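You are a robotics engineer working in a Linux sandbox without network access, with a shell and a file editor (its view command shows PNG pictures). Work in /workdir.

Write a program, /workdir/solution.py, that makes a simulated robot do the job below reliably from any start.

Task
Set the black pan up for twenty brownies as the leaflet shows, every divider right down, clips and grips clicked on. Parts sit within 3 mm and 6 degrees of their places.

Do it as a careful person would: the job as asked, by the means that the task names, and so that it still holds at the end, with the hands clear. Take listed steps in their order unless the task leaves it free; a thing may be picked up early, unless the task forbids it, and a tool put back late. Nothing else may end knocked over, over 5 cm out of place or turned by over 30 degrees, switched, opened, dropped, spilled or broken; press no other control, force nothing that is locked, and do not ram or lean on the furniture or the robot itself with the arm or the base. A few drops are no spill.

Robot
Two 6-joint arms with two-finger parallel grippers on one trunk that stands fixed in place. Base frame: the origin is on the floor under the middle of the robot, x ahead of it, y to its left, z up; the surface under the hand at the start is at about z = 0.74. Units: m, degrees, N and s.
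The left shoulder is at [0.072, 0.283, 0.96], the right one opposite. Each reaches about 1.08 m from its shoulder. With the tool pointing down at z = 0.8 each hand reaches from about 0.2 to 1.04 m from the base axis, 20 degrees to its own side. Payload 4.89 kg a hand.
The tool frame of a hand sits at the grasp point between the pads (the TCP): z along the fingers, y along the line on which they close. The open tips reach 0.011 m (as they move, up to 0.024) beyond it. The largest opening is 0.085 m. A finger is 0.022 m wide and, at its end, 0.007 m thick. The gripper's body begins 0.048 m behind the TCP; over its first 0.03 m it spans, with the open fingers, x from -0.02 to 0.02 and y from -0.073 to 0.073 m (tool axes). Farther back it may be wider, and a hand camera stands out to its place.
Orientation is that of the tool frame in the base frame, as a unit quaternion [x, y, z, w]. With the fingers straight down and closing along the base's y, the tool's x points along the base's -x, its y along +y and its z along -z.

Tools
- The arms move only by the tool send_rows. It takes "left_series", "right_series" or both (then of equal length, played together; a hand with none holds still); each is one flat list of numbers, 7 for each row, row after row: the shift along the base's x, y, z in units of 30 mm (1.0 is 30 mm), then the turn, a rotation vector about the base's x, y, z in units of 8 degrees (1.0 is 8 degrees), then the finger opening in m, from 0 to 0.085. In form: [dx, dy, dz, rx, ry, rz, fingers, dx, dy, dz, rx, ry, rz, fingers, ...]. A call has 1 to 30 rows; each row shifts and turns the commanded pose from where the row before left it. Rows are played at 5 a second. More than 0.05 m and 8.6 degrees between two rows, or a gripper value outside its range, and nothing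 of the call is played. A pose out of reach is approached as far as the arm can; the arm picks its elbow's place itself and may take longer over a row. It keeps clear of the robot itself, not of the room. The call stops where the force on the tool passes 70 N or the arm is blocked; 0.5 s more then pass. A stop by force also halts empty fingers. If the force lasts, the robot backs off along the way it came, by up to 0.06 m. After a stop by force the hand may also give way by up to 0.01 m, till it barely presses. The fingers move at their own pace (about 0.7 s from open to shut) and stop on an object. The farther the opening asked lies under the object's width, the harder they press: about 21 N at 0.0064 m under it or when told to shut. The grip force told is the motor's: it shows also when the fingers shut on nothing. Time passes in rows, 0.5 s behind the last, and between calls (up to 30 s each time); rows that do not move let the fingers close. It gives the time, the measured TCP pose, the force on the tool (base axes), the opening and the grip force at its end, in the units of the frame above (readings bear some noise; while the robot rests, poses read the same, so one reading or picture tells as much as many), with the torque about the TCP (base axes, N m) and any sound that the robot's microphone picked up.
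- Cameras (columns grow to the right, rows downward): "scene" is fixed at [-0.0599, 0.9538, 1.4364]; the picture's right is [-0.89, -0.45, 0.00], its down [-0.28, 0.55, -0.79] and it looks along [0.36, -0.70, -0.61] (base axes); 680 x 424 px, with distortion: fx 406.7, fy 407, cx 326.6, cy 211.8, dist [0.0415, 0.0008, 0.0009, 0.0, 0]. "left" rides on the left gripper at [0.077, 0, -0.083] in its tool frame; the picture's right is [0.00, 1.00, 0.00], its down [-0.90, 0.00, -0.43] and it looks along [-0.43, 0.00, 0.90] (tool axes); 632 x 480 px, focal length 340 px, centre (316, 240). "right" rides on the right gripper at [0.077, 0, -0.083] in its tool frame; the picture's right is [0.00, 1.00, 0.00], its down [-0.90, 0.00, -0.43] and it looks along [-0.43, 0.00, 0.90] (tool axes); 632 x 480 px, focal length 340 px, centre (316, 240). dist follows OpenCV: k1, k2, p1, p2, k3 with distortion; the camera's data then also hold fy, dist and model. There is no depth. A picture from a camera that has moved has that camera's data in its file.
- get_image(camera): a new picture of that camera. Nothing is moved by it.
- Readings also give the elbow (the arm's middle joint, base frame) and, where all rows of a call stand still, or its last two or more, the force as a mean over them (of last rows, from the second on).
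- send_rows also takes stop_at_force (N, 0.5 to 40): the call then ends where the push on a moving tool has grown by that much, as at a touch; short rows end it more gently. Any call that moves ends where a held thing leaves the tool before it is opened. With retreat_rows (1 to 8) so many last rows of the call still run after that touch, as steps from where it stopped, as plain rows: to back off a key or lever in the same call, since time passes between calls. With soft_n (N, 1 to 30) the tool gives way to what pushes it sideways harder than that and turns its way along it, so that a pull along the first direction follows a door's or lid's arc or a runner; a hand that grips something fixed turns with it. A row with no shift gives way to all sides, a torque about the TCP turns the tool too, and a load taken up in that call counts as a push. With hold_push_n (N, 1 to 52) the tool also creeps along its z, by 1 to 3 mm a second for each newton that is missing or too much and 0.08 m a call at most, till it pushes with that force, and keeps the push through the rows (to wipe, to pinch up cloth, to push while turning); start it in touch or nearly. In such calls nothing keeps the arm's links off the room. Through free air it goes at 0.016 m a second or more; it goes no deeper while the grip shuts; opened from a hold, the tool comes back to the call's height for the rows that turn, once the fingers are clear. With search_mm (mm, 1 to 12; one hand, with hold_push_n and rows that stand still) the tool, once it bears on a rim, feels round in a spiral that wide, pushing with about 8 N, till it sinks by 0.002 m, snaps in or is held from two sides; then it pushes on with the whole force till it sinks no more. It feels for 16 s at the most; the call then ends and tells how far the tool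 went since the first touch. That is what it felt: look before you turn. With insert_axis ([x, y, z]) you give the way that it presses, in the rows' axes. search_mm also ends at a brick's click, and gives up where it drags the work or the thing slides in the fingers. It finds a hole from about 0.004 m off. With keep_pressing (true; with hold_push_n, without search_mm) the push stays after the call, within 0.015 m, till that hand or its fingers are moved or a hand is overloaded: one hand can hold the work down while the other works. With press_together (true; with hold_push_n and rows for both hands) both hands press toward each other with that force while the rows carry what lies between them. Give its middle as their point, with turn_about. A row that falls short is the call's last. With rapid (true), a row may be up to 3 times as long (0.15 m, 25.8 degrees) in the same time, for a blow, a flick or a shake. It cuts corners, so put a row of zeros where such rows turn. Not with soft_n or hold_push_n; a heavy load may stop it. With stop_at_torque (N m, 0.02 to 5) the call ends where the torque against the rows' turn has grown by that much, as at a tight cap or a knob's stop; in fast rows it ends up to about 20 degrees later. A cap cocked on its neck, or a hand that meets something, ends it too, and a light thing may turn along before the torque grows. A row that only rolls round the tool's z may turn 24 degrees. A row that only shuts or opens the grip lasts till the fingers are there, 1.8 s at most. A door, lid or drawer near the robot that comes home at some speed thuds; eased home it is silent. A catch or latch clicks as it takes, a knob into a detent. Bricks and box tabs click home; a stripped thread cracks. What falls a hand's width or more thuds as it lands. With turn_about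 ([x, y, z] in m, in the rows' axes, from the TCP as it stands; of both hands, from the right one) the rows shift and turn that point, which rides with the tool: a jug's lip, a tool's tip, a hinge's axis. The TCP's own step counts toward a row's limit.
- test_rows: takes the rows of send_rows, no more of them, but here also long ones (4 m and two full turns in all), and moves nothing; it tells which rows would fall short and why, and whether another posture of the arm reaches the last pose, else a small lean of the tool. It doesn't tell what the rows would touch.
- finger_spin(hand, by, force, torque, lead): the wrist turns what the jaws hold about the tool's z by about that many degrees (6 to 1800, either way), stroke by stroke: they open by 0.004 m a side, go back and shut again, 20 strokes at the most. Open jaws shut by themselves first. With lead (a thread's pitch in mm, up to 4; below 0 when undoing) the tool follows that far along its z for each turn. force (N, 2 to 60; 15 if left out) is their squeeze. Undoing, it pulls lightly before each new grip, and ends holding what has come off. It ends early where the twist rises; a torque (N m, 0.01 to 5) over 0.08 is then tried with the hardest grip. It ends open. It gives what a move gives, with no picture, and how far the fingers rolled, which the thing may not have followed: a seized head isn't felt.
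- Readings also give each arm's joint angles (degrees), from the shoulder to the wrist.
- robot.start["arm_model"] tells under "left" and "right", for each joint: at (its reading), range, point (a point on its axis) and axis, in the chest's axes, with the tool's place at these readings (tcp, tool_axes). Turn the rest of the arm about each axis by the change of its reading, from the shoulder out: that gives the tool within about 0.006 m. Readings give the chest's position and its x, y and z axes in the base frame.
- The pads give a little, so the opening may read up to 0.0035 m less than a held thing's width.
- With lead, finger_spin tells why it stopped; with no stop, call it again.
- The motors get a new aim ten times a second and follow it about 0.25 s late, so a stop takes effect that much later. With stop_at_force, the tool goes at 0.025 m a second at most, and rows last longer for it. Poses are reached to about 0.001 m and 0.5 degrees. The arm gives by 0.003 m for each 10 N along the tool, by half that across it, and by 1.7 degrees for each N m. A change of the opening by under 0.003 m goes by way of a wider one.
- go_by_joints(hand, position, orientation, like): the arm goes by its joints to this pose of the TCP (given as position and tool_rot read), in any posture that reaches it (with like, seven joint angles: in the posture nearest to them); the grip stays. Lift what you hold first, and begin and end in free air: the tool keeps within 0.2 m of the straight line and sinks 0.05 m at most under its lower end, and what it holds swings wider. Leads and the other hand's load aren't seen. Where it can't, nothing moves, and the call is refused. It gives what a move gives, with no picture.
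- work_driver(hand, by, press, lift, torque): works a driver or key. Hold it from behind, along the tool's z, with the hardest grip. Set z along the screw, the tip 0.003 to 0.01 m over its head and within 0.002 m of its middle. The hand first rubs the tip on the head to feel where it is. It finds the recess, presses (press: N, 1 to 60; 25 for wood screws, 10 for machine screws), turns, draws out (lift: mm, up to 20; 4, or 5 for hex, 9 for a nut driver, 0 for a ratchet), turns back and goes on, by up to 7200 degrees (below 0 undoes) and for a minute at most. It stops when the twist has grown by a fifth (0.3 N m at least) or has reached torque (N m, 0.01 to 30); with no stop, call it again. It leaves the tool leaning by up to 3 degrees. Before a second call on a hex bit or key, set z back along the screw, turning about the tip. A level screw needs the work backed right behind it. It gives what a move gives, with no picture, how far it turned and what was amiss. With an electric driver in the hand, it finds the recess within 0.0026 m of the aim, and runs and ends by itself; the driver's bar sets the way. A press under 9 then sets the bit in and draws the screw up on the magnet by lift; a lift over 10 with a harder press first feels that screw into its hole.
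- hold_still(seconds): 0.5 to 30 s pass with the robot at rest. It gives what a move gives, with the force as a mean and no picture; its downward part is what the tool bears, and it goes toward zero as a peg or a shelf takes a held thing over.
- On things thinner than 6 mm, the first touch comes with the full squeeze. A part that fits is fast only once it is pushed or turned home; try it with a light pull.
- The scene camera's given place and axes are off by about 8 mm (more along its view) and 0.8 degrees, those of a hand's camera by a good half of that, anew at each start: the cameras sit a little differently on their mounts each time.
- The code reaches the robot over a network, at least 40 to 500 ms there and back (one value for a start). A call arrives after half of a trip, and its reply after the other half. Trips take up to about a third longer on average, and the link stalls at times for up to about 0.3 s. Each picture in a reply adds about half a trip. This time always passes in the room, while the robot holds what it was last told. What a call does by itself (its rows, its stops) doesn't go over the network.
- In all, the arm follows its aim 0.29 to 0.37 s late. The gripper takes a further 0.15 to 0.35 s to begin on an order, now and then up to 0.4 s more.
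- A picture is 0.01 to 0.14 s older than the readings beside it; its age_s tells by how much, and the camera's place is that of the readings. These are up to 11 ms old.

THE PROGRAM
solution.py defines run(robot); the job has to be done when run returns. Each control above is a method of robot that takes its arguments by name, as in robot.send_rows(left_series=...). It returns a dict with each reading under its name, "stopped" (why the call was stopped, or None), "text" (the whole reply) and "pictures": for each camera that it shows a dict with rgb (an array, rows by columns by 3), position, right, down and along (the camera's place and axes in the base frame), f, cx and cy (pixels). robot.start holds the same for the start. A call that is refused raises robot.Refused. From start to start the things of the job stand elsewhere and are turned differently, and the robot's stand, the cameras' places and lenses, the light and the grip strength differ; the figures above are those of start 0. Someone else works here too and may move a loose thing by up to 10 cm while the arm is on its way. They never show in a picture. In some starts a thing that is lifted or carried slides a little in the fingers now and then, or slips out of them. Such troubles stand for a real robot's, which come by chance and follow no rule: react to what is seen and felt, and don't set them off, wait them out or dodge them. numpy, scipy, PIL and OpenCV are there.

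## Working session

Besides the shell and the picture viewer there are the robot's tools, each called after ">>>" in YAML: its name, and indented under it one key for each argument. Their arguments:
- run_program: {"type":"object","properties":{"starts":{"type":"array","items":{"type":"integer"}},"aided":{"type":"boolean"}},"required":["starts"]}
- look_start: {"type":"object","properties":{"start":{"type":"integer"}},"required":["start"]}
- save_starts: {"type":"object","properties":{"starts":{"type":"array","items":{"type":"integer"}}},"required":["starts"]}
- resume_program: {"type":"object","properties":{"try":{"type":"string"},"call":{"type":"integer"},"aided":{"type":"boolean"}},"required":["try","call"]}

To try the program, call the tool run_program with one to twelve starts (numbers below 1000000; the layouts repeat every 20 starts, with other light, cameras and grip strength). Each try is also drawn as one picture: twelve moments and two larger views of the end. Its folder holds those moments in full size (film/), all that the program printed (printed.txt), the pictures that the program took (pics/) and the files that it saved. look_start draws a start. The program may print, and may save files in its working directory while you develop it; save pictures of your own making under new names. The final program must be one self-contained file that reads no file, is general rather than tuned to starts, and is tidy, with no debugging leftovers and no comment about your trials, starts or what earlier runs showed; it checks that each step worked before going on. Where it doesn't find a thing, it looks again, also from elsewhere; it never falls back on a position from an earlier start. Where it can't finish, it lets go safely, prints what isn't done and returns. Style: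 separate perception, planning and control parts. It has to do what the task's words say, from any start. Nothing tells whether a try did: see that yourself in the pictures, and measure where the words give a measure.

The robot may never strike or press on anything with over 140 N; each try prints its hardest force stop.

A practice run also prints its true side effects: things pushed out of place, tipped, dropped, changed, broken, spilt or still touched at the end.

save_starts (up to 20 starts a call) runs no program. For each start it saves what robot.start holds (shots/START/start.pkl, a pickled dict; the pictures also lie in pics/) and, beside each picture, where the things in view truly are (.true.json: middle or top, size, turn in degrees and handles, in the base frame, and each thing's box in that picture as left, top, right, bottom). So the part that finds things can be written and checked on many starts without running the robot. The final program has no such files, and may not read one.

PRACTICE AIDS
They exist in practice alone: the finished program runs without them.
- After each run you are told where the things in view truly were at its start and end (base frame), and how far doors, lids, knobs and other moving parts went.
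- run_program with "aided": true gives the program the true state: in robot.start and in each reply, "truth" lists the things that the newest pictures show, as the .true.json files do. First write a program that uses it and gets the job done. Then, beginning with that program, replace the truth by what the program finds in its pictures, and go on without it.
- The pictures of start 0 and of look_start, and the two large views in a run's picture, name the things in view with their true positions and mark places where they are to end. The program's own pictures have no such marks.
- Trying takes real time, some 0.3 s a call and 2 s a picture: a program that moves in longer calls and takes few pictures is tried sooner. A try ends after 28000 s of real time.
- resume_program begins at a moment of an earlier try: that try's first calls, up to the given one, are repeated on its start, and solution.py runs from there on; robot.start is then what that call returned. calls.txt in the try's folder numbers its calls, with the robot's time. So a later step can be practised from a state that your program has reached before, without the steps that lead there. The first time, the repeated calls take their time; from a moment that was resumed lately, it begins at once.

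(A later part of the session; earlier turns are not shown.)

```bash
cd /workdir; for d in runs/03[0-9]_start*; do [ -f $d/log.txt ] && echo "$d: $(grep "gauge\|lean_in" $d/log.txt | awk '{ if ($2=="gauge") printf "g%.1f ", $3; else printf "%s ", substr($3,1,1)}' | cut -c1-120)"; done; for s in 43 41 48; do echo == $s; cat runs/039_start$s/log.txt | cut -c1-160 | grep "TRIAL\|set_down\|SETB\|there\|gauge\|lean_in\|held\|pick\|STOPP\|down at"; done
```

```text
runs/030_start22: T T T T 
runs/030_start30: F F F F F F F 
runs/030_start31: T T T T 
runs/030_start32: T T T T 
runs/030_start33: T T T T 
runs/030_start34: T T T T 
runs/031_start0: T 
runs/031_start3: T 
runs/031_start30: F T 
runs/031_start41: F F F F F F F 
runs/031_start44: T 
runs/031_start45: T 
runs/031_start46: T 
runs/031_start9: T 
runs/033_start0: g-1.3 T 
runs/033_start30: g-7.2 T 
runs/033_start41: g-1.3 T 
runs/033_start47: g-1.6 T 
runs/033_start48: g-0.5 T 
runs/033_start55: g-1.2 T 
runs/034_start25: g-6.3 T T T T 
runs/034_start28: g-2.5 T T T T 
runs/034_start29: g-0.9 T T T T 
runs/034_start35: g-0.1 T T T T 
runs/034_start39: g-1.3 T T T T 
runs/034_start41: g-1.2 T T T T 
runs/036_start22: g-0.7 T T T T 
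runs/036_start28: g-0.5 T T T T 
runs/036_start34: g-1.3 T T T T 
runs/036_start39: g-2.0 T T T T 
runs/037_start50: g-1.8 F g-0.5 F g-0.1 F g1.0 T T T T 
runs/037_start51: g-2.0 T T T T 
runs/037_start52: g-0.4 T T T T 
runs/037_start53: g-0.5 F g-0.9 F g0.7 F g-0.5 F g1.1 T T T T 
runs/038_start43: 
runs/038_start50: g-1.2 T T T T 
runs/038_start53: g-0.0 T T T T 
runs/038_start57: g-1.9 T T T T 
runs/039_start25: g-16.0 F g-2.0 F g1.5 F g0.4 F g0.9 F g-2.6 F g-0.6 F g-3.5 F g-1.7 F g-4.1 T 
runs/039_start30: g-18.1 F g0.4 F g-2.3 F g1.1 F g0.2 F g-2.0 F g0.3 F g-7.0 F g-6.7 F g-1.6 T 
runs/039_start41: g-1.3 T 
runs/039_start43: g-1.2 T 
runs/039_start44: g-21.9 F g-0.2 F g-1.9 F g2.0 F g0.2 F g-2.5 F g0.3 F g-1.6 T 
runs/039_start48: g-22.0 F g0.1 F g0.8 T 
== 43
  85.8  pick left insert [504.9 514.5 780. ] roll 0 at [117.5   0.   95. ] open 21 att [ -0.   -0.   30.2 -86. ]
  98.3   held True 0.003 35.2 [-0.7  0.  -0.6 -0.  -0.  -0. ] [-0.6, -0.1, 0.2]
 100.4 TRIAL slide 25 share 0
 102.3   set_down 0.0042 None [0.1, -0.6, -3.3] [0.2, -0.26, -0.03]
 108.0 SETBACK in fill the insert has shifted in the fingers
 139.6  pick left insert [503.8 514.3 780. ] roll 0 at [117.5   0.   92. ] open 21 att [ -0.    0.   30.2 -86.2]
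 150.5   held True 0.0028 35.0 [ 0.3  0.  -0.1 -0.   0.3  0. ] [-0.6, 0.0, 0.3]
 152.6 TRIAL slide 22 share 0.58
 154.9 SETBACK in move the insert slipped out of the fingers
 190.9  pick left insert [507.3 517.4 780. ] roll 0 at [117.5   0.   70. ] open 21 att [ -0.    0.   30.3 -86.2]
 204.3   held True 0.0026 34.4 [ 0.1  0.  -0.6  0.   0.1  0. ] [0.1, 0.6, 0.6]
 241.4   gauge -1.2019913161338824 0.0026
 258.2   lean_in True [-1.3  0.2  3.7 -0.1  0.1  0. ] 
== 41
  92.6  pick left insert [488.5 582.8 780. ] roll 0 at [117.5   0.   90. ] open 21 att [ 0.  -0.  54.1  0.5]
 104.7   held True 0.003 16.1 [-0.2  0.  -0.5 -0.   0.3  0. ] [-0.1, -0.1, -0.1]
 107.2 TRIAL slide 20 share 0
 109.8   set_down 0.0051 None [0.4, -0.1, -2.2] [0.1, 0.18, 0.02]
 116.3 SETBACK in fill the insert has shifted in the fingers
 154.8  pick left insert [487.3 581.8 780. ] roll 0 at [117.5   0.   95. ] open 21 att [ 0.  -0.  54.1 -0. ]
 169.3   held True 0.003 15.8 [ 0.1  0.   0.1  0.   0.2 -0. ] [-0.9, 0.0, 1.4]
 171.9 TRIAL slide 25 share 0.43
 175.1 SETBACK in move the insert slipped out of the fingers
 218.7  pick left insert [428.1 626.3 780. ] roll 0 at [117.5   0.   70. ] open 21 att [  0.   -0.   65.5 -11. ]
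 232.3   held True 0.0031 15.6 [0.2 0.  0.8 0.  0.1 0. ] [0.2, -0.3, 0.0]
 239.4   set_down 0.0041 stopped in row 3 (left hand): the force on the tool changed by as much as was asked; the commanded pose now lies on the row's line, as 
 241.8 SETBACK in feel the insert slipped out of the fingers
 278.8  pick left insert [425.4 628.4 780. ] roll 0 at [117.5   0.   70. ] open 21 att [  0.   -0.   66.  -11.5]
 293.8   held True 0.0031 16.1 [ 0.2  0.   0.3  0.  -0.1 -0. ] [0.6, -0.3, -0.7]
 339.9   gauge -1.262558352380233 0.0031
 360.1   lean_in True [-1.8 -1.1 10.3 -0.1 -0.   0. ] 
== 48
  91.0  pick left insert [429.9 634.5 780. ] roll 0 at [117.5   0.   90. ] open 21 att [ -0.    0.   50.4 -83.2]
 102.2   held True 0.0028 35.2 [0.5 0.  0.3 0.  0.1 0. ] [-0.2, 0.3, 0.0]
 104.7 TRIAL slide 20 share 0
 145.7   gauge -21.95428584195937 0.0031
 166.7   lean_in False [-2.3 -0.3 16.6  0.1 -0.  -0.1] 
 176.0   gauge 0.10102158309988063 0.0031
 190.2   lean_in False [ 0.5  0.4 46.   0.  -1.3 -0.1] 
 200.6   gauge 0.7682514933352314 0.0031
 219.2   lean_in True [-2.7 -0.4 10.2 -0.1  0.2  0.1] 
```

```bash
cd /workdir; cat src/c_planning.py
```

```text
# ======================================================================================
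# Planning
# ======================================================================================

SIDE = {'left': 1, 'right': -1}
SHOULDER_AXIS = {hand: np.array([0.06, 0.42 * SIDE[hand], 0.96]) for hand in HANDS}
WRIST_IN_TOOL, WRIST_LINK, WRIST_OFFSET = (0, 0, -0.242), 0.1, 0.134
MOST_TURN, MOST_STRETCH, LOWEST_WRIST, OFF_OTHER_SHOULDER = 160, 0.78, TABLE_Z + 0.14, 0.31
APPROACH = 0.04
HEADROOM = 0.025
RELEASE = 0.01
HANDS_APART = 6 * MM
MEETING_PLACE = (0.44, 0.0, 1.0)

# The hand, the spot on the table and the heading of the first look over the table, and of a wider one.
TABLE_MIDDLE, TABLE_RADIUS = (0.48, 0.17), 0.55
OVERVIEWS = ((('left', 0.47, 0.5, 0), ('right', 0.45, -0.04, 0)),
             (('right', 0.45, -0.3, 0), ('right', 0.5, 0.1, 80), ('left', 0.45, 0.25, -80), ('left', 0.55, 0.68, 0)))

# The headings, slants and distances from which a camera looks at a thing.
ALL_ROUND = ((-130, 30, 0.34), (-70, 30, 0.34), (0, 0, 0.4), (0, 35, 0.34), (70, 30, 0.34), (130, 30, 0.34))
CALIBRATION_VIEWS = ((-90, 0, 0.27), (0, 25, 0.36), (90, 12, 0.27), (90, 30, 0.36))
HOLDER_VIEWS = ((0, 20, 0.33), (90, 0, 0.33))
INSPECTION_VIEWS = ((-22, 50, 0.3), (22, 50, 0.3))


class Seat:
    """Where a part belongs in its base.

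    `lip` is how far above that it first meets its guides, `drop` how far above it the fingers may let go.
    """

    def __init__(self, shape, base, x, y, z, yaw, lip, drop=0):
        self.shape, self.base, self.lip, self.drop = shape, base, lip * MM, drop * MM
        self.frame = pose(x * MM, y * MM, z * MM, yaw)
        self.part = None

    @property
    def pose(self):
        return self.base.pose @ self.frame

    def holds(self, part):
        return distance(part.pose, self.pose) < 1.5 * MM and angle(nearest_turn(part.pose, self.pose), self.pose) < 1.5


def leaflet_steps(world):
    """The seats in the order in which the leaflet fills them."""
    return ([Seat(INSERT, world.pan, 0, 0, 7, 0, 49.2, drop=5)]
            + [Seat(LONG, world.insert, 0, y, 3, 0, 39 if y else 77, drop=5) for y in LONG_ROWS]
            + [Seat(SHORT, world.insert, x, 0, 3, 90, 40, drop=24) for x in SHORT_ROWS]
            + [Seat(CLIP, world.pan, 0, side * 96.2, 51, 0, 6) for side in (1, -1)]
            + [Seat(GRIP, world.pan, side * 152.4, 0, 48, 90, 8) for side in (1, -1)])


def holder_slots():
    return [pose(0, y * MM, 8 * MM) for y in HOLDER_ROWS]


def attitude(hand, frame):
    """The tool's lean from straight down (about x and y), the arm's bearing, and the wrist's turn from it."""
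    axis = np.cross([0, 0, -1], frame[:3, 2])
    lean = axis / max(np.linalg.norm(axis), 1e-9) * np.arccos(np.clip(-frame[2, 2], -1, 1))
    yaw = heading(twist(np.r_[0, 0, 0, -lean]) @ frame @ FINGERS_DOWN)
    x, y, _ = apply(frame, WRIST_IN_TOOL) - SHOULDER_AXIS[hand]
    bearing = np.degrees(np.arctan2(y, x) + SIDE[hand] * np.arcsin(min(1, WRIST_OFFSET / np.hypot(x, y))))
    return np.r_[np.degrees(lean[:2]), bearing, wrap(yaw - bearing)]


def between(hand, start, goal, stride, swing=7.5):
    """Tool poses from start to goal in even steps, turning the way round that the wrist allows."""
    first, last = (attitude(hand, frame) @ [[1, 0, 0], [0, 1, 0], [0, 0, 1], [0, 0, 1]] for frame in (start, goal))
    count = int(np.ceil(max(distance(start, goal) / stride, np.linalg.norm(last - first) / swing, 1)))
    frames = []
    for share in np.linspace(0, 1, count + 1):
        lean_x, lean_y, yaw = first + (last - first) * share
        frames.append(twist(np.radians([0, 0, 0, lean_x, lean_y, 0])) @ pose(yaw=yaw) @ FINGERS_DOWN)
        frames[-1][:3, 3] = start[:3, 3] + (goal[:3, 3] - start[:3, 3]) * share
    return frames


def forearm_end(hand, frame):
    """How far ahead of the shoulder and above it the forearm ends."""
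    ahead, aside, up = pose(yaw=attitude(hand, frame)[2])[:3, :3].T
    link = np.cross(aside, frame[:3, 2])
    end = apply(frame, WRIST_IN_TOOL) + WRIST_LINK * link / np.linalg.norm(link) - SHOULDER_AXIS[hand]
    return end @ ahead, end @ up


def overreach(hand, frame, margin=0.0):
    """How far the forearm ends beyond the reach of a bent elbow; below zero, how much too near the shoulder."""
    ahead, above = forearm_end(hand, frame)
    return ahead - np.clip(ahead, 0.16 - 0.42 * above + margin, np.sqrt(max(0, MOST_STRETCH ** 2 - above ** 2)))


def within_reach(hand, frame, margin=0.0):
    """The pose, shifted toward the shoulder or away from it as far as the arm needs."""
    return pose(*apply(pose(yaw=attitude(hand, frame)[2]), [-overreach(hand, frame, margin), 0, 0])) @ frame


def strain(hand, frame):
    """How awkward a tool pose is for a hand: about 0 is easy, infinity is impossible."""
    lean_x, lean_y, _, turn = attitude(hand, frame)
    wrist = apply(frame, WRIST_IN_TOOL)
    height = min(wrist[2], SHOULDER_AXIS[hand][2] + forearm_end(hand, frame)[1])
    crowded = np.linalg.norm(wrist[:2] - SHOULDER_AXIS[hand][:2] * [1, -1]) < OFF_OTHER_SHOULDER
    if abs(turn) > MOST_TURN or overreach(hand, frame, 5 * MM) or height < LOWEST_WRIST or crowded:
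        return np.inf
    return (turn / MOST_TURN) ** 2 + (np.hypot(lean_x, lean_y) / 30) ** 2 + 3 * (0.2 - SIDE[hand] * frame[1, 3])


def legs(hand, stops):
    """(start, goal) of the straight moves through the stops, bent outward where they would crowd the shoulder."""
    frames = stops[:1]
    for start, goal in zip(stops, stops[1:]):
        frames += [within_reach(hand, frame, 0.025) for frame in between(hand, start, goal, 0.09, 30)[1:-1]
                   if overreach(hand, frame, 0.01) < 0] + [goal]
    return list(zip(frames, frames[1:]))


def parking(hand):
    return pose(0.42, 0.6 * SIDE[hand], 1.05) @ FINGERS_DOWN


def across(frame):
    """The heading, away from the robot, that runs across a thing's length."""
    return wrap(heading(frame) - 90, 180)


def turned(directions, turn):
    return [(yaw + turn, slant, reach) for yaw, slant, reach in directions]


def viewpoint(target, yaw, slant, reach):
    """The tool pose whose camera looks at the target along the heading `yaw`, `slant` off the vertical."""
    frame = pose(yaw=yaw, pitch=CAMERA_TILT - slant) @ FINGERS_DOWN
    eye = frame @ CAMERA_IN_TOOL
    frame[:3, 3] = target - eye[:3, 2] * reach - eye[:3, 3]
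    return frame


def route(world, hand, start, goal, opening, load=None):
    """Waypoints to the goal: straight if that is free, else up, across at the lowest free height, and down."""
    fingers, carried = gripper_boxes(opening), [load.part] if load else []

    def room(frame):
        result = world.clearance(fingers, frame, *carried)
        return min(result, world.clearance(load.part.shape.boxes, frame @ load.pose, *carried)) if load else result

    def free(first, last):
        frames = (frame for leg in legs(hand, [first, last]) for frame in between(hand, *leg, 0.02, 10))
        return all(room(frame) > HEADROOM for frame in frames)

    if free(start, goal):
        return [goal]
    for level in np.arange(min(start[2, 3], goal[2, 3]), 1.15, 0.01):
        up, over = (within_reach(hand, raised(frame, max(0, level - frame[2, 3]))) for frame in (start, goal))
        if free(up, over):
            break
    return [frame for frame, end in ((up, start), (over, goal)) if distance(frame, end) > MM] + [goal]


class Grasp:
    """A tool pose in a part's frame. `roll` is how far round the part's length it comes from the top.

    With a `fit_for_work` grasp the part can be set down upright. `grope` is how far the fingertips
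    feel on for what a flat part lies on.
    """

    def __init__(self, frame, width, opening, roll, cost, grope):
        self.frame, self.width, self.opening = frame, width, opening
        self.roll, self.cost, self.grope = roll, cost, grope
        self.fit_for_work = roll == 0 and lowest(gripper_boxes(width), frame) > MM

    def holds(self, opening):
        return max(0.45 * self.width, self.width - 4 * MM) < opening < self.width + 2 * MM

    def squared(self, in_hand):
        """The pose of the part in the hand once the pads have centred it and turned it flat."""
        return twist(untwist(in_hand @ self.frame) * [1, 0, 1, 0, 1, 0]) @ inverse(self.frame)


class Load:
    """A part in a hand, with its pose in the tool frame; that is `sure` if it was taken from a known rest."""

    def __init__(self, part, grasp, in_hand):
        self.part, self.grasp, self.pose = part, grasp, in_hand
        self.sure, self.inspections = False, 0

    def tool_at(self, part_pose):
        return part_pose @ inverse(self.pose)


@functools.lru_cache(maxsize=None)
def grasps(shape):
    """All the ways to take hold of a shape.

    Only the fingertips' corners get a hold on a flat plate's edges, and only away from its notches.
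    """
    if shape is INSERT:
        sites = [(pose(side * 117.5 * MM, 0, shape.size[2], yaw=90), 3 * MM, 38 * MM, 0, 0) for side in (1, -1)]
    else:
        sites = []
        for roll, share in itertools.product((0, 90, 180, 270), (0, 0.2, -0.2, 0.3, -0.3, 0.4, -0.4)):
            width, height = shape.size[[2, 1] if roll % 180 else [1, 2]]
            top = pose(*shape.middle) @ pose(roll=roll) @ pose(share * shape.size[0], 0, height / 2)
            sites.append((top, width, height, roll, 12 * abs(share)))
    deepest = {INSERT: 34 * MM, SHORT: 17.5 * MM}.get(shape, 20 * MM)
    leans = (0, 15, -15, 30, -30) + ((60, -60) if shape in BLOCKS else ())
    result = []
    for (top, width, height, roll, cost), lean, flip, (spare, tight) in itertools.product(
            sites, leans, (0, 180), ((18 * MM, 0), (7 * MM, 2))):
        flat = height < 5 * MM
        depth = min(deepest, height - (0 if flat else 3 * MM) - 11 * MM * abs(np.sin(np.radians(lean))))
        frame = top @ pose(z=-depth, yaw=flip, pitch=lean) @ FINGERS_DOWN @ pose(z=-tip_reach(width))
        corner = apply(frame, [-np.sign(lean) * 11 * MM, 0, tip_reach(width)])
        if not flat or abs(lean) == 30 and np.abs(shape.slits[..., 0] - corner[0]).min() > 3 * MM:
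            result.append(Grasp(frame, width, width + spare, roll, cost + tight + abs(lean) / 60, 3.5 * MM * flat))
    return result


def fingers_fit(world, part, tool, grasp, opening):
    """Whether the hand has room at the tool pose and on its way there."""
    return all(world.clearance(gripper_boxes(width), tool @ pose(z=-back - grasp.grope), part) > -0.5 * MM
               for width, back in ((grasp.width, 0), (opening, 0), (opening, APPROACH / 2), (opening, APPROACH)))


def cheapest_first(choices):
    """Sorts (cost, ...) tuples, leaving out the impossible ones."""
    return sorted((choice for choice in choices if np.isfinite(choice[0])), key=lambda choice: choice[0])


def possible_picks(world, part, frame):
    """(cost, hand, grasp) for each way in which the part can be taken from above if it lies at this pose."""
    for grasp in grasps(part.shape):
        tool = frame @ grasp.frame
        if tool[2, 2] < -0.45 and fingers_fit(world, part, tool, grasp, grasp.opening):
            cramped = max(0, 1 - world.room(gripper_boxes(grasp.opening), tool, part) / (4 * MM))
            cost = grasp.cost + 4 * cramped + 0.5 * part.failed_grasps.count(grasp)
            yield from cheapest_first((cost + strain(hand, tool), hand, grasp) for hand in HANDS)


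def pick_choices(world, part):
    return cheapest_first(possible_picks(world, part, part.pose))


def drag_choices(world, part):
    """(hand, tool pose, shift) with which the shut fingertips can draw a part to where it can be taken."""
    shape, fingers = part.shape, gripper_boxes(0)

    def free(boxes, frame, shift, margin):
        return all(world.room(boxes, pose(*shift * share) @ frame, part) > margin for share in np.linspace(0, 1, 5))

    touches, leans = [], ((0, 0), (0, 25), (0, 50), (25, 0), (50, 0))
    for share, yaw, (pitch, roll) in itertools.product((0, 0.2, -0.2, 0.4, -0.4), range(0, 360, 30), leans):
        section = np.array([[shape.low, shape.high]]) * [0, 1, 1] + [share * shape.size[0], 0, 0]
        points = apply(part.pose, corners(section)[0])
        tool = pose(*points.mean(0), yaw, pitch, roll) @ FINGERS_DOWN @ pose(z=-tip_reach(0))
        tool = raised(tool, points[:, 2].max() - lowest(fingers, tool))
        if free(fingers, tool, -APPROACH * tool[:3, 2], 3 * MM):
            touches += [(4 * abs(share) + strain(hand, tool), hand, tool) for hand in HANDS]
    touching = min(0, world.room(shape.boxes, part.pose, part)) - MM
    for length, direction in itertools.product((0.035, 0.06, 0.1), range(0, 360, 30)):
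        shift = apply(pose(yaw=direction), [length, 0, 0])
        if (free(shape.boxes, part.pose, shift, touching) and world.on_worktop(shape, pose(*shift) @ part.pose)
                and all(any(possible_picks(world, part, pose(*shift * share) @ part.pose)) for share in (0.6, 1))):
            for _, hand, tool in cheapest_first(touches)[:12]:
                if free(fingers, tool, shift, 3 * MM):
                    yield hand, tool, shift


def seat_choices(world, hand, load, tool, seat):
    """(cost, turn) for each way round in which a part, so held, can go into its seat."""
    choices, opening = [], load.grasp.width + RELEASE
    for turn in (np.eye(4), HALF_TURN):
        there = load.tool_at(seat.pose @ turn)
        if fingers_fit(world, load.part, raised(there, seat.drop), load.grasp, opening):
            choices.append((strain(hand, there) + angle(tool, there) / 180, turn))
    return cheapest_first(choices)


def rest_choices(world, hand, load, tool):
    """(cost, pose) for the free places on the table where a held part can be put down."""
    shape, choices = load.part.shape, []
    for x, y, yaw in itertools.product(np.arange(0.28, 0.7, 0.035), np.arange(-0.36, 0.72, 0.035), range(0, 360, 45)):
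        frame = pose(x, y, 0, yaw, roll=-load.grasp.roll)
        frame = raised(frame, TABLE_Z - lowest(shape.boxes, frame))
        choices.append((strain(hand, load.tool_at(frame)) + 8 * distance(tool, load.tool_at(frame)), frame))
    return ((cost, frame) for cost, frame in cheapest_first(choices)
            if world.on_worktop(shape, frame) and world.room(shape.boxes, frame, load.part) > 0.02
            and world.room(gripper_boxes(load.grasp.opening), load.tool_at(frame), load.part) > 0.01)


@functools.lru_cache(maxsize=None)
def second_grasps(shape, grasp):
    """The best few grasps, fit for work, that leave room for a hand that already holds the part."""
    def apart(second):
        return all(gap(gripper_boxes(grasp.opening), grasp.frame @ pose(z=-ours),
                       gripper_boxes(second.opening), second.frame @ pose(z=-theirs)) > HANDS_APART
                   for ours, theirs in ((0, 0), (APPROACH, 0), (0, APPROACH)))

    roomy = [second for second in grasps(shape) if second.fit_for_work and second.opening > second.width + RELEASE]
    return list(itertools.islice(filter(apart, sorted(roomy, key=lambda second: second.cost)), 8))


def handover_choices(hand, other_hand, shape, grasp):
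    """(cost, pose of the part, grasp) with which the other hand can take a part over, both hands from above."""
    choices = []
    for second in second_grasps(shape, grasp):
        leftward = (apply(grasp.frame, [0, 0, -0.2]) - apply(second.frame, [0, 0, -0.2])) * SIDE[hand]
        forward = np.cross(leftward, -grasp.frame[:3, 2] - second.frame[:3, 2])
        if np.linalg.norm(forward) > 0.05:
            axes = np.array([forward, leftward, np.cross(forward, leftward)])
            held = pose(*-shape.middle)
            held[:3] = axes / np.linalg.norm(axes, axis=1, keepdims=True) @ held[:3]
            for yaw in (0, 35, -35):
                frame = pose(*MEETING_PLACE, yaw) @ held
                effort = strain(hand, frame @ grasp.frame) + strain(other_hand, frame @ second.frame)
                choices.append((2 * second.cost + effort + abs(yaw) / 50, frame, second))
    return cheapest_first(choices)


def tipped(home, shape, end, offset, pitch, roll):
    """A pose off `home` in which one lower corner, at the end +1 or -1, is the lowest point.

    offset: that corner's shift toward its end, toward its side, and up.
    """
    corner = pose(end * shape.high[0], shape.high[1])
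    return home @ pose(end * offset[0], *offset[1:]) @ corner @ pose(pitch=end * pitch, roll=-roll) @ inverse(corner)
```

```bash
cd /workdir; cat src/a_geometry.py | sed -n '95,260p'; awk '$0 ~ /./' runs/039_start30/calls.txt | sed -n '95,125p' | cut -c1-200
```

```text
    return apply(frame, corners(boxes))[..., 2].min()


def box_edges(boxes):
    pairs = [(a, a | bit) for a in range(8) for bit in (1, 2, 4) if not a & bit]
    return corners(boxes)[:, pairs].reshape(-1, 2, 3)


def sample(segments, spacing):
    """Points along the segments, and the unit direction at each."""
    points, directions = [], []
    for start, end in segments:
        length = np.linalg.norm(end - start)
        count = max(1, round(length / spacing))
        points.append(start + np.outer((np.arange(count) + 0.5) / count, end - start))
        directions.append(np.tile((end - start) / length, (count, 1)))
    return np.vstack(points), np.vstack(directions)


def path(*points):
    """Segments through points that are given in millimetres."""
    points = np.array(points) * MM
    return list(zip(points[:-1], points[1:]))


def first_hit(origin, rays, boxes):
    """For each ray, the multiple of it at which it first meets one of the boxes."""
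    steps = (boxes[None] - origin) / np.where(np.abs(rays) < 1e-12, 1e-12, rays)[:, None, None, :]
    enter, leave = steps.min(2).max(2), steps.max(2).min(2)
    return np.where((enter < leave) & (leave > 0), enter, np.inf).min(1)


class Shape:
    """A thing as boxes in its own frame: origin under its middle, x along it, z up.

    outline: the edges that show from any side above it; patches: points that show its colour;
    slits: points in its notches or its groove, each between two points on the metal or plastic beside it.
    """

    def __init__(self, name, colour, boxes, outline, patches, slits=(), spacing=4 * MM, upright_edges=True):
        self.name, self.colour, self.boxes = name, colour, np.array(boxes)
        edges = box_edges(self.boxes)
        lengths = np.abs(edges[:, 1] - edges[:, 0])
        keep = (lengths.max(1) > 6 * MM) & (upright_edges | (lengths[:, 2] == 0))
        self.points, self.directions = sample(edges[keep], spacing)
        self.lines = np.concatenate([edges, outline])
        self.outline = sample(outline, sum(np.linalg.norm(b - a) for a, b in outline) / 64)
        self.patches, self.slits = np.array(patches) * MM, np.array(slits) * MM
        self.corners = corners(self.boxes).reshape(-1, 3)
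        self.low, self.high = self.corners.min(0), self.corners.max(0)
        self.middle, self.size = (self.low + self.high) / 2, self.high - self.low


def pan_shape():
    boxes, outline = [box(-123.7, 123.7, -97.7, 97.7, 4.5, 7)], []
    for s in (1, -1):
        boxes += [box(-123.7, 123.7, 94.7 * s, 97.7 * s, 4.5, 56.2), box(120.7 * s, 123.7 * s, -97.7, 97.7, 4.5, 56.2),
                  box(123.7 * s, 163.6 * s, -45.1, 45.1, 45.6, 47.6), box(150.8 * s, 154 * s, -40, 40, 47.6, 55.5)]
        outline += path((124 * s, 45, 47), (164 * s, 45, 47), (164 * s, -45, 47), (124 * s, -45, 47))
        outline += path((124, 45 * s, 56), (124, 98 * s, 56), (-124, 98 * s, 56), (-124, 45 * s, 56))
    patches = [(x, y, 45) for x in (-110, -50, 50, 110) for y in (-92, 92)]
    patches += [(x, y, 47) for x in (-145, -132, 132, 145) for y in (-25, 25)]
    return Shape('pan', 'black', boxes, outline, patches, upright_edges=False)


def insert_shape():
    boxes, outline = [box(-119, 119, -93, 93, 0, 3)], []
    for s in (1, -1):
        boxes += [box(116 * s, 119 * s, -93, 93, 0, 42), box(116 * s, 119 * s, -26, 26, 42, 80)]
        outline += path((-116, 93 * s, 2), (116, 93 * s, 2)) + path((118 * s, -26, 80), (118 * s, 26, 80))
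        outline += path((118, 93 * s, 2), (118, 93 * s, 42), (118, 26 * s, 42))
        outline += path((-118, 93 * s, 2), (-118, 93 * s, 42), (-118, 26 * s, 42))
    return Shape('insert', 'steel', boxes, outline, [(x, y, 3) for x in (-80, -27, 27, 80) for y in (-65, 0, 65)])


def holder_shape():
    cuts = [-118] + [y + side for y in HOLDER_ROWS for side in (-2, 2)] + [118]
    boxes = [box(-80, 80, -118, 118, 0, 8)]
    boxes += [box(53 * s, 63 * s, a, b, 8, 22) for s in (1, -1) for a, b in zip(cuts[::2], cuts[1::2])]
    outline = path((80, 118, 6), (-80, 118, 6), (-80, -118, 6), (80, -118, 6), (80, 118, 6))
    patches = [(x, y, 12) for x in (-65, 0, 65) for y in (-110, -50, 0, 50, 110)]
    return Shape('holder', 'wood', boxes, outline, patches)


def leaflet_shape():
    """The leaning board as a flight of steps; it is known by its lower row of panels and their drawings."""
    def on_board(aside, up):
        return aside, -96.5 + up * np.sin(np.radians(27)), up * np.cos(np.radians(27))

    steps = [on_board(0, up) for up in range(0, 298, 33)]
    boxes = [box(-210, 210, low[1], 96.5, low[2], high[2]) for low, high in zip(steps, steps[1:])]
    lines = [[(-201, up), (201, up)] for up in (11, 146)] + [[(x, 11), (x, 146)] for x in np.linspace(-201, 201, 5)]
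    lines.append([(113, 38), (185, 38), (185, 96), (113, 96), (113, 38)])
    outline = [segment for line in lines for segment in path(*(on_board(*point) for point in line))]
    patches = [on_board(x + dx, up + dz) for x, up in ((-152, 60), (-53, 60), (48, 76), (149, 67))
               for dx, dz in ((-28, 0), (28, 0), (0, 16), (0, -16))]
    return Shape('leaflet', 'ink', boxes, outline, patches, spacing=50 * MM)


def divider_shape(name, colour, half, notches, notched, whole):
    """A plate that is whole between the heights `whole` and has its notches between those of `notched`."""
    cuts = [-half] + [x + side for x in notches for side in (-1.5, 1.5)] + [half]
    boxes = [box(-half, half, -1, 1, *whole)] + [box(a, b, -1, 1, *notched) for a, b in zip(cuts[::2], cuts[1::2])]
    outline = path((-half, 0, 0), (half, 0, 0), (half, 0, 40), (-half, 0, 40), (-half, 0, 0))
    patches = [(x * half, 0, z) for x in (-0.85, -0.4, 0.4, 0.85) for z in (10, 30)]
    slits = [[(x + side, 0, notched[0] + z) for side in (-5, 0, 5)] for x in notches for z in (5, 10, 15)]
    return Shape(name, colour, boxes, outline, patches, slits, spacing=3 * MM)


def block_shape(name, colour, half_length, half_width, height):
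    """A clip or a grip; the narrower top box stands for its rounded shoulders."""
    x, y, z = half_length, half_width, height
    boxes = [box(-x, x, -y, y, 0, z - 2), box(-x, x, 2 - y, y - 2, z - 2, z)]
    outline = path((x, y, z / 2), (-x, y, z / 2), (-x, -y, z / 2), (x, -y, z / 2), (x, y, z / 2))
    stations = np.linspace(-0.8, 0.8, 5) * x
    slits = [[(along, side, 0) for side in (2.5 - y, 0, y - 2.5)] for along in stations]
    return Shape(name, colour, boxes, outline, [(along, 0, z / 2) for along in stations], slits, spacing=2 * MM)


LONG_ROWS, SHORT_ROWS, HOLDER_ROWS = (46, 0, -46), (-69, -23, 23, 69), range(-99, 100, 33)
PAN, INSERT, HOLDER, LEAFLET = pan_shape(), insert_shape(), holder_shape(), leaflet_shape()
LONG = divider_shape('long divider', 'steel', 115, SHORT_ROWS, (20, 40), (0, 20))
SHORT = divider_shape('short divider', 'brass', 92, sorted(LONG_ROWS), (0, 20), (20, 40))
CLIP = block_shape('rim clip', 'teal', 29, 10, 16)
GRIP = block_shape('handle grip', 'red', 42, 11, 18)
DIVIDERS, BLOCKS = (LONG, SHORT), (CLIP, GRIP)


def tip_reach(opening):
    """How far the fingertips reach beyond the TCP; they swing back as they open."""
    return np.interp(opening, [0, 0.02, 0.04, 0.06, 0.085], [0.024, 0.0237, 0.0222, 0.0187, 0.011])


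@functools.lru_cache(maxsize=256)
def gripper_boxes(opening):
    """Fingers, linkage, body, camera and wrist in the tool frame."""
    gap, tip = opening / MM / 2, tip_reach(opening) / MM
    boxes = [box(-38, 38, -45, 45, -135, -65), box(-55, 55, -55, 55, -300, -135), box(55, 105, -25, 25, -125, -85)]
    for s in (1, -1):
        boxes += [box(-11, 11, gap * s, (gap + 8) * s, tip - 8, tip),
                  box(-11, 11, gap * s, (gap + 14) * s, tip - 40, tip - 8),
                  box(-15, 15, gap * s, (gap + 32) * s, tip - 58, tip - 38),
                  box(-20, 20, (gap * 0.6 + 3) * s, (gap * 0.5 + 52) * s, -78, tip - 56)]
    return np.array(boxes)


def gap(boxes, frame, other_boxes, other_frame):
    """At least how far two sets of boxes are apart; below zero they overlap by that much."""
    ours, theirs = frame[:3, :3].T, other_frame[:3, :3].T
    axes = np.vstack([ours, theirs, np.cross(ours[:, None], theirs[None]).reshape(-1, 3)])
    lengths = np.linalg.norm(axes, axis=1)
    axes = axes[lengths > 0.01] / lengths[lengths > 0.01, None]

    def spans(which, where):
        return apply(where, which.mean(1)) @ axes.T, (which[:, 1] - which[:, 0]) / 2 @ np.abs(axes @ where[:3, :3]).T

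    (middles, halves), (other_middles, other_halves) = spans(boxes, frame), spans(other_boxes, other_frame)
    return (np.abs(middles[:, None] - other_middles) - halves[:, None] - other_halves).max(2).min()


def nearest_turn(frame, like):
    """All things here look the same after half a turn; gives the pose that is nearer to `like`."""
    return min(frame, frame @ HALF_TURN, key=lambda variant: angle(variant, like))


class Thing:
95 159.7 s send_rows
96 159.8 s get_image
97 161.8 s send_rows
98 161.9 s test_rows
99 164.6 s send_rows
100 170.5 s send_rows
101 175.7 s send_rows
102 175.8 s test_rows
103 175.9 s test_rows
104 178.0 s send_rows
105 180.1 s send_rows
106 182.2 s send_rows
107 184.2 s send_rows
108 185.5 s send_rows
109 185.7 s get_image
110 187.1 s send_rows
111 189.1 s send_rows
112 191.8 s send_rows
113 194.4 s send_rows
114 195.9 s send_rows
115 197.4 s send_rows
116 200.6 s send_rows
117 203.7 s send_rows
118 205.7 s send_rows
119 208.4 s send_rows
120 210.0 s send_rows
121 214.0 s send_rows
122 216.7 s send_rows
123 217.8 s send_rows
124 218.9 s send_rows
125 221.5 s send_rows
```

```bash
cd /workdir; cat dev/debug.py; ls dev
```

```text
# ---- development harness (not part of the program) ----
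import pickle as _pk, traceback as _tb, time as _time
np.set_printoptions(precision=1, suppress=True, linewidth=220)
_LOG = open('log.txt', 'w'); _N = [0]; _J = [None]; _TRUTH = {}
def log(*a):
    print('%6.1f' % _J[0].arms['left'].readings['t'], *a, file=_LOG); _LOG.flush()
def _e(T):
    u = untwist(T); return np.r_[u[:3] * 1000, np.degrees(u[3:])]
_KEY = {'pan': 'baking pan', 'insert': 'insert', 'holder': 'holder'}
def _true(thing):
    L = [t for t in _J[0].arms['left'].readings.get('truth') or [] if _KEY.get(thing.shape.name, thing.shape.name) in t['name']]
    if not L or thing.pose is None: return ''
    t = min(L, key=lambda t: np.linalg.norm(t['centre'] - thing.middle))
    return 'err %s yaw %.1f tilt %.1f/%s' % ((thing.middle - t['centre']) * 1000, wrap(heading(thing.pose) - t['yaw'], 90), tilt(thing.pose), t['tilt'])
_look = Arm.look
def look(self):
    get = self.robot.get_image; keep = {}
    reply = get(camera=self.hand); self.readings.update(reply); p = reply['pictures'][self.hand]
    other = (self.other.pose, gripper_boxes(self.other.opening))
    v = View(self.camera, p, self.pose[:3, 3], self.opening, other)
    _N[0] += 1; v.n = _N[0]
    ok, png = cv2.imencode('.png', p['rgb'][..., ::-1]); open('%03d.png' % _N[0], 'wb').write(png.tobytes())
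    _pk.dump(dict(pic={k: x for k, x in p.items() if k != 'rgb'}, hand=self.hand, tcp=self.pose[:3, 3], opening=self.opening, other=other, truth=reply.get('truth'),
                  mount=self.camera.mount, white=self.camera.white, t=self.readings['t'],
                  world=[(t.shape.name, t.pose, t.lost, self.world.things.index(t.on) if t.on else None) for t in self.world.things]), open('%03d.pkl' % _N[0], 'wb'))
    log('   pic', _N[0], self.hand)
    return v
Arm.look = look
def _wrap(cls, name, before=None, after=None):
    f = getattr(cls, name)
    def g(self, *a, **k):
        s = before(self, *a, **k) if before else None
        try: r = f(self, *a, **k)
        except Setback as e:
            if not getattr(e, 'seen', 0): log('SETBACK in', name, e); e.seen = 1
            raise
        if after: after(self, s, r, *a, **k)
        return r
    setattr(cls, name, g)
_FITS = []
_fit0 = fit
def fit(*a, **k):
    r = _fit0(*a, **k); _FITS.append(r); return r
def _sup(): return ' '.join('%.2f/%d' % (f.support, f.count) for f in sorted(_FITS, key=lambda f: -f.support)[:2])
def _clear(self, *a, **k): _FITS.clear()
def _b_refit(self, views, thing, *a, **k): _FITS.clear(); return thing.pose.copy()
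_wrap(Lookout, 'correct', _b_refit, lambda self, s, r, views, thing, *a, **k: log('  correct', thing.shape.name, r, _sup(), _e(inverse(s) @ thing.pose), _true(thing)))
_wrap(Lookout, 'confirm', _clear, lambda self, s, r, views, thing: log('  confirm', thing.shape.name, _sup(), _true(thing)))
_wrap(Lookout, 'spot', lambda self, *a, **k: (_FITS.clear(), _time.time())[1], lambda self, s, r, views, thing, *a, **k: log('  spot', thing.shape.name, r, _sup(), _true(thing), '%.0fs' % (_time.time() - s), 'pics', [v.n for v in views], 'index', self.world.things.index(thing), a[1:], thing.pose is not None and thing.middle * 1000))
_wrap(Lookout, 'lose', lambda self, thing: log('  lose', thing.shape.name, _sup(), _true(thing)))
_wrap(Lookout, 'find', lambda self, thing: log(' find', thing.shape.name))
_wrap(Lookout, 'correct_load', lambda self, v, arm: (_FITS.clear(), arm.load.pose.copy())[1], lambda self, s, r, v, arm: (self.world.put(arm.load.part, arm.pose @ arm.load.pose), log('  inspect', _sup(), _e(inverse(s) @ arm.load.pose), _true(arm.load.part))))
_wrap(Job, 'fill', lambda self, seat: log('== fill', seat.shape.name, seat.frame[:3, 3] * 1000))
_wrap(Job, 'check_all', lambda self: log('== check'))
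_wrap(Job, 'put_down', lambda self, arm: (log(' put_down', arm.hand), arm.load.part)[1], lambda self, s, r, arm: log('  down at', s.middle * 1000))
_wrap(Job, 'hand_over', lambda self, arm, frame, g: log(' hand_over', attitude(arm.hand, arm.load.tool_at(frame)), attitude(arm.other.hand, frame @ g.frame), 'at', g.frame[:3, 3] * 1000))
_wrap(Job, 'pick', lambda self, arm, part, g, *a, **k: log(' pick', arm.hand, part.shape.name, part.middle * 1000, 'roll', g.roll, 'at', g.frame[:3, 3] * 1000, 'open %.0f' % (g.opening * 1000), 'att', attitude(arm.hand, part.pose @ g.frame)))
_wrap(Arm, 'grasp', None, lambda self, s, r, part, g: log('  held', r is not None, self.opening, self.readings[self.hand + '_finger_force'], r and _e(r.pose @ g.frame), self.readings[self.hand + '_wrist_force']))
for _m in ('lean_in', 'slot_in', 'click_on'):
    _wrap(Job, _m, None, lambda self, s, r, arm, seat, home, *a, _m=_m: log(' ', _m, r, _e(inverse(home) @ arm.pose @ arm.load.pose), arm.sounds[-60:]))
_wrap(Job, 'press_down', None, lambda self, s, r, arm, home, *a: log('  press', r))
_pc = pick_choices
def pick_choices(world, part):
    t = _time.time(); r = _pc(world, part); log('  choices', len(r), sum(c[2].fit_for_work for c in r), '%.1fs' % (_time.time() - t)); return r
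_wrap(Arm, 'feel', None, lambda self, s, r, goal, force, *a, **k: log('    feel', force, r, _e(inverse(goal) @ self.pose), self.readings[self.hand + '_wrist_force'], self.readings[self.hand + '_ft_torque']))
_wrap(Arm, 'settle', lambda self, goal: self.readings['t'], lambda self, s, r, goal: log('    settle %.1fs' % (self.readings['t'] - s), _e(inverse(goal) @ self.pose)))
_wrap(Arm, 'move', None, None)
_wrap(Arm, 'wipe', lambda self, *a: self.pose, lambda self, s, r, *a: log('  wipe', (self.pose - s)[:3, 3] * 1000, self.readings[self.hand + '_wrist_force'], self.readings['stopped']))
_send0 = Arm._send
def _send(self, rows, **k):
    r = _send0(self, rows, **k)
    if r and 'stop_at_force' not in k: log('    STOPPED', self.hand, self.readings['stopped'])
    return r
Arm._send = _send
_wrap(Arm, 'reaches', None, lambda self, s, r, *g: r or log('    no reach', self.hand, g[-1][:3, 3] * 1000, attitude(self.hand, g[-1])))
def run(robot):
    _J[0] = job = Job(robot)
    try: job.run() if 'experiment' not in globals() else experiment(job, robot)
    except Exception: print(_tb.format_exc()[-900:]); log(_tb.format_exc())
    import resource; log('RSS', resource.getrusage(resource.RUSAGE_SELF).ru_maxrss // 1024, 'CPU %.0f' % _time.process_time())
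_wrap(Job, 'gauge', lambda self, arm, *a: arm.load.pose.copy(), lambda self, s, r, arm, *a: log('  gauge', _e(inverse(s) @ arm.load.pose)[2], arm.opening))
P.pkl
P1.pkl
P2.pkl
P3.pkl
an.py
cal.pkl
cmp.py
crop.py
cur.py
debug.py
e1.py
e10.py
e2.py
e3.py
e4.py
e5.py
e6.py
e7.py
e8.py
e9.py
ed.py
g1.py
g2.py
g3.py
g4.py
geo.py
keep.py
lay.py
lib0.py
lib1.py
lv.py
m0.png
m12.png
m18.png
m6.png
mk.sh
mont.py
mont2.py
off.py
p0.py
reg.py
s.sh
slides.py
sol_035.py
src_034
src_v1
t1.py
t10.py
t11.py
t12.py
t2.py
t20.py
t21.py
t22.py
t23.py
t24.py
t25.py
t3.py
t4.py
t5.py
t6.py
t7.py
t8.py
t9.py
tol.py
tol2.py
v.png
v1.png
v2.png
x_drag.py
x_drop.py
x_flat.py
x_flip.py
x_ho.py
x_inner.py
x_ins.py
x_sag.py
x_sing.py
x_slide.py
```

```bash
cd /workdir; cat > solution.py <<'E'
import numpy as np
def show(robot, tag):
    r = robot.get_image(camera='left')
    for t in r['truth']:
        if 'insert' in t['name'] or 'pan' in t['name']:
            print(tag, {k: (np.round(v, 4).tolist() if not isinstance(v, (str, dict)) and v is not None else v) for k, v in t.items() if k in ('name', 'centre', 'yaw', 'tilt')})
    print(tag, r['left_position'], r['left_opening'], r['left_wrist_force'], r['left_ft_torque'])
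    return r
def run(robot):
    r = show(robot, 'stuck')
    for force in (4, 8, 12):
        r = robot.send_rows(left_series=[0, 0, -0.1, 0, 0, 0, 0.0] * 9, stop_at_force=force, soft_n=2)
        print(force, r['stopped'])
        show(robot, 'after %d' % force)
    robot.send_rows(left_series=[0, 0, 0, 0, 0, 0, 0.013] * 3)
    show(robot, 'open')
E
```

```text
(no output)
```

>>> resume_program:
  try: "039_start30"
  call: 118
  aided: true

```text
start 30: the program crashed; ended at 206 s after 1 calls; force stops 0; side effects: dp lifter is still touched; picture: runs/040_start30/film.png
truly, at the start (base frame, m): square-cornered baking pan middle [0.497, 0.207, 0.768], turned -91.0 degrees; lifting insert middle [0.484, 0.579, 0.78], turned -170.0 degrees; long divider middle [0.615, -0.153, 0.768], turned -83.0 degrees; long divider middle [0.648, -0.149, 0.768], turned -83.0 degrees; long divider middle [0.681, -0.145, 0.768], turned -83.0 degrees; short divider middle [0.484, -0.168, 0.768], turned -83.0 degrees; short divider middle [0.517, -0.164, 0.768], turned -83.0 degrees; short divider middle [0.55, -0.16, 0.768], turned -83.0 degrees; short divider middle [0.582, -0.157, 0.768], turned -83.0 degrees; rim clip middle [0.354, 0.266, 0.748], turned -110.0 degrees; handle grip middle [0.431, 0.423, 0.749], turned 96.0 degrees; rim clip middle [0.309, 0.162, 0.748], turned -17.0 degrees; handle grip middle [0.369, -0.059, 0.749], turned 143.0 degrees; leaflet middle [0.737, 0.237, 0.873], turned -87.0 degrees; strip holder middle [0.582, -0.157, 0.751], turned -83.0 degrees
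truly, at the end (base frame, m): square-cornered baking pan middle [0.497, 0.207, 0.768], turned -91.0 degrees; lifting insert middle [0.496, 0.208, 0.807], turned 89.0 degrees; long divider middle [0.615, -0.153, 0.768], turned -83.0 degrees; long divider middle [0.648, -0.149, 0.768], turned -83.0 degrees; long divider middle [0.681, -0.145, 0.768], turned -83.0 degrees; short divider middle [0.484, -0.168, 0.768], turned -83.0 degrees; short divider middle [0.517, -0.164, 0.768], turned -83.0 degrees; short divider middle [0.55, -0.16, 0.768], turned -83.0 degrees; short divider middle [0.582, -0.157, 0.768], turned -83.0 degrees; rim clip middle [0.354, 0.266, 0.748], turned -110.0 degrees; handle grip middle [0.431, 0.423, 0.749], turned 96.0 degrees; rim clip middle [0.309, 0.162, 0.748], turned -17.0 degrees; handle grip middle [0.369, -0.059, 0.749], turned 143.0 degrees; leaflet middle [0.737, 0.237, 0.873], turned -87.0 degrees; strip holder middle [0.582, -0.157, 0.751], turned -83.0 degrees
stuck {'name': 'square-cornered baking pan', 'centre': [0.497, 0.207, 0.768], 'yaw': -91.0, 'tilt': 0}
stuck {'name': 'lifting insert', 'centre': [0.496, 0.208, 0.807], 'yaw': 89.0, 'tilt': 3}
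Traceback (most recent call last):
  File "solution.py", line 10, in run
    r = show(robot, 'stuck')
  File "solution.py", line 7, in show
    print(tag, r['left_position'], r['left_opening'], r['left_wrist_force'], r['left_ft_torque'])
               ~^^^^^^^^^^^^^^^^^
KeyError: 'left_position'
```

```bash
cd /workdir; cat > solution.py <<'E'
import numpy as np
def show(robot, tag, r):
    p = robot.get_image(camera='left')
    for t in p['truth']:
        if 'insert' in t['name'] or 'pan' in t['name']:
            print(tag, {k: (np.round(v, 4).tolist() if not isinstance(v, (str, dict)) and v is not None else v) for k, v in t.items() if k in ('centre', 'yaw', 'tilt')})
    print(tag, r['left_position'], r['left_opening'], r['left_wrist_force'], r['left_ft_torque'])
def run(robot):
    show(robot, 'stuck', robot.start)
    for force in (4, 8, 12):
        r = robot.send_rows(left_series=[0, 0, -0.1, 0, 0, 0, 0.0] * 9, stop_at_force=force, soft_n=2)
        show(robot, 'after %d' % force, r)
    r = robot.send_rows(left_series=[0, 0, 0, 0, 0, 0, 0.013] * 3)
    show(robot, 'open', r)
E
```

```text
(no output)
```

>>> resume_program:
  try: "039_start30"
  call: 118
  aided: true

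```text
start 30: the program ran to its end; ended at 213 s after 9 calls; force stops 0; side effects: none; picture: runs/041_start30/film.png
truly, at the start (base frame, m): square-cornered baking pan middle [0.497, 0.207, 0.768], turned -91.0 degrees; lifting insert middle [0.484, 0.579, 0.78], turned -170.0 degrees; long divider middle [0.615, -0.153, 0.768], turned -83.0 degrees; long divider middle [0.648, -0.149, 0.768], turned -83.0 degrees; long divider middle [0.681, -0.145, 0.768], turned -83.0 degrees; short divider middle [0.484, -0.168, 0.768], turned -83.0 degrees; short divider middle [0.517, -0.164, 0.768], turned -83.0 degrees; short divider middle [0.55, -0.16, 0.768], turned -83.0 degrees; short divider middle [0.582, -0.157, 0.768], turned -83.0 degrees; rim clip middle [0.354, 0.266, 0.748], turned -110.0 degrees; handle grip middle [0.431, 0.423, 0.749], turned 96.0 degrees; rim clip middle [0.309, 0.162, 0.748], turned -17.0 degrees; handle grip middle [0.369, -0.059, 0.749], turned 143.0 degrees; leaflet middle [0.737, 0.237, 0.873], turned -87.0 degrees; strip holder middle [0.582, -0.157, 0.751], turned -83.0 degrees
truly, at the end (base frame, m): square-cornered baking pan middle [0.497, 0.207, 0.768], turned -91.0 degrees; lifting insert middle [0.497, 0.208, 0.787], turned 89.0 degrees; long divider middle [0.615, -0.153, 0.768], turned -83.0 degrees; long divider middle [0.648, -0.149, 0.768], turned -83.0 degrees; long divider middle [0.681, -0.145, 0.768], turned -83.0 degrees; short divider middle [0.484, -0.168, 0.768], turned -83.0 degrees; short divider middle [0.517, -0.164, 0.768], turned -83.0 degrees; short divider middle [0.55, -0.16, 0.768], turned -83.0 degrees; short divider middle [0.582, -0.157, 0.768], turned -83.0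 degrees; rim clip middle [0.354, 0.266, 0.748], turned -110.0 degrees; handle grip middle [0.431, 0.423, 0.749], turned 96.0 degrees; rim clip middle [0.309, 0.162, 0.748], turned -17.0 degrees; handle grip middle [0.369, -0.059, 0.749], turned 143.0 degrees; leaflet middle [0.737, 0.237, 0.873], turned -87.0 degrees; strip holder middle [0.582, -0.157, 0.751], turned -83.0 degrees
stuck {'centre': [0.497, 0.207, 0.768], 'yaw': -91.0, 'tilt': 0}
stuck {'centre': [0.496, 0.208, 0.807], 'yaw': 89.0, 'tilt': 3}
stuck [0.4938, 0.0924, 0.8588] 0.0034 [0.3, -0.7, -2.6] [-0.38, 0.04, -0.01]
after 4 {'centre': [0.497, 0.207, 0.768], 'yaw': -91.0, 'tilt': 0}
after 4 {'centre': [0.496, 0.208, 0.799], 'yaw': 89.0, 'tilt': 2}
after 4 [0.4942, 0.0915, 0.8497] 0.0035 [-0.7, 0.3, -2.3] [-0.33, 0.0, 0.01]
after 8 {'centre': [0.497, 0.207, 0.768], 'yaw': -91.0, 'tilt': 0}
after 8 {'centre': [0.497, 0.208, 0.787], 'yaw': 89.0, 'tilt': 0}
after 8 [0.494, 0.0902, 0.8341] 0.0027 [0.2, 0.1, -2.6] [-0.14, -0.07, -0.03]
after 12 {'centre': [0.497, 0.207, 0.768], 'yaw': -91.0, 'tilt': 0}
after 12 {'centre': [0.497, 0.208, 0.787], 'yaw': 89.0, 'tilt': 0}
after 12 [0.4942, 0.09, 0.834] 0.0031 [-0.4, 0.2, -2.2] [-0.17, -0.08, 0.0]
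open {'centre': [0.497, 0.207, 0.768], 'yaw': -91.0, 'tilt': 0}
open {'centre': [0.497, 0.208, 0.787], 'yaw': 89.0, 'tilt': 0}
open [0.4942, 0.09, 0.8341] 0.0129 [0.2, -0.4, -1.2] [0.03, 0.03, -0.02]
```

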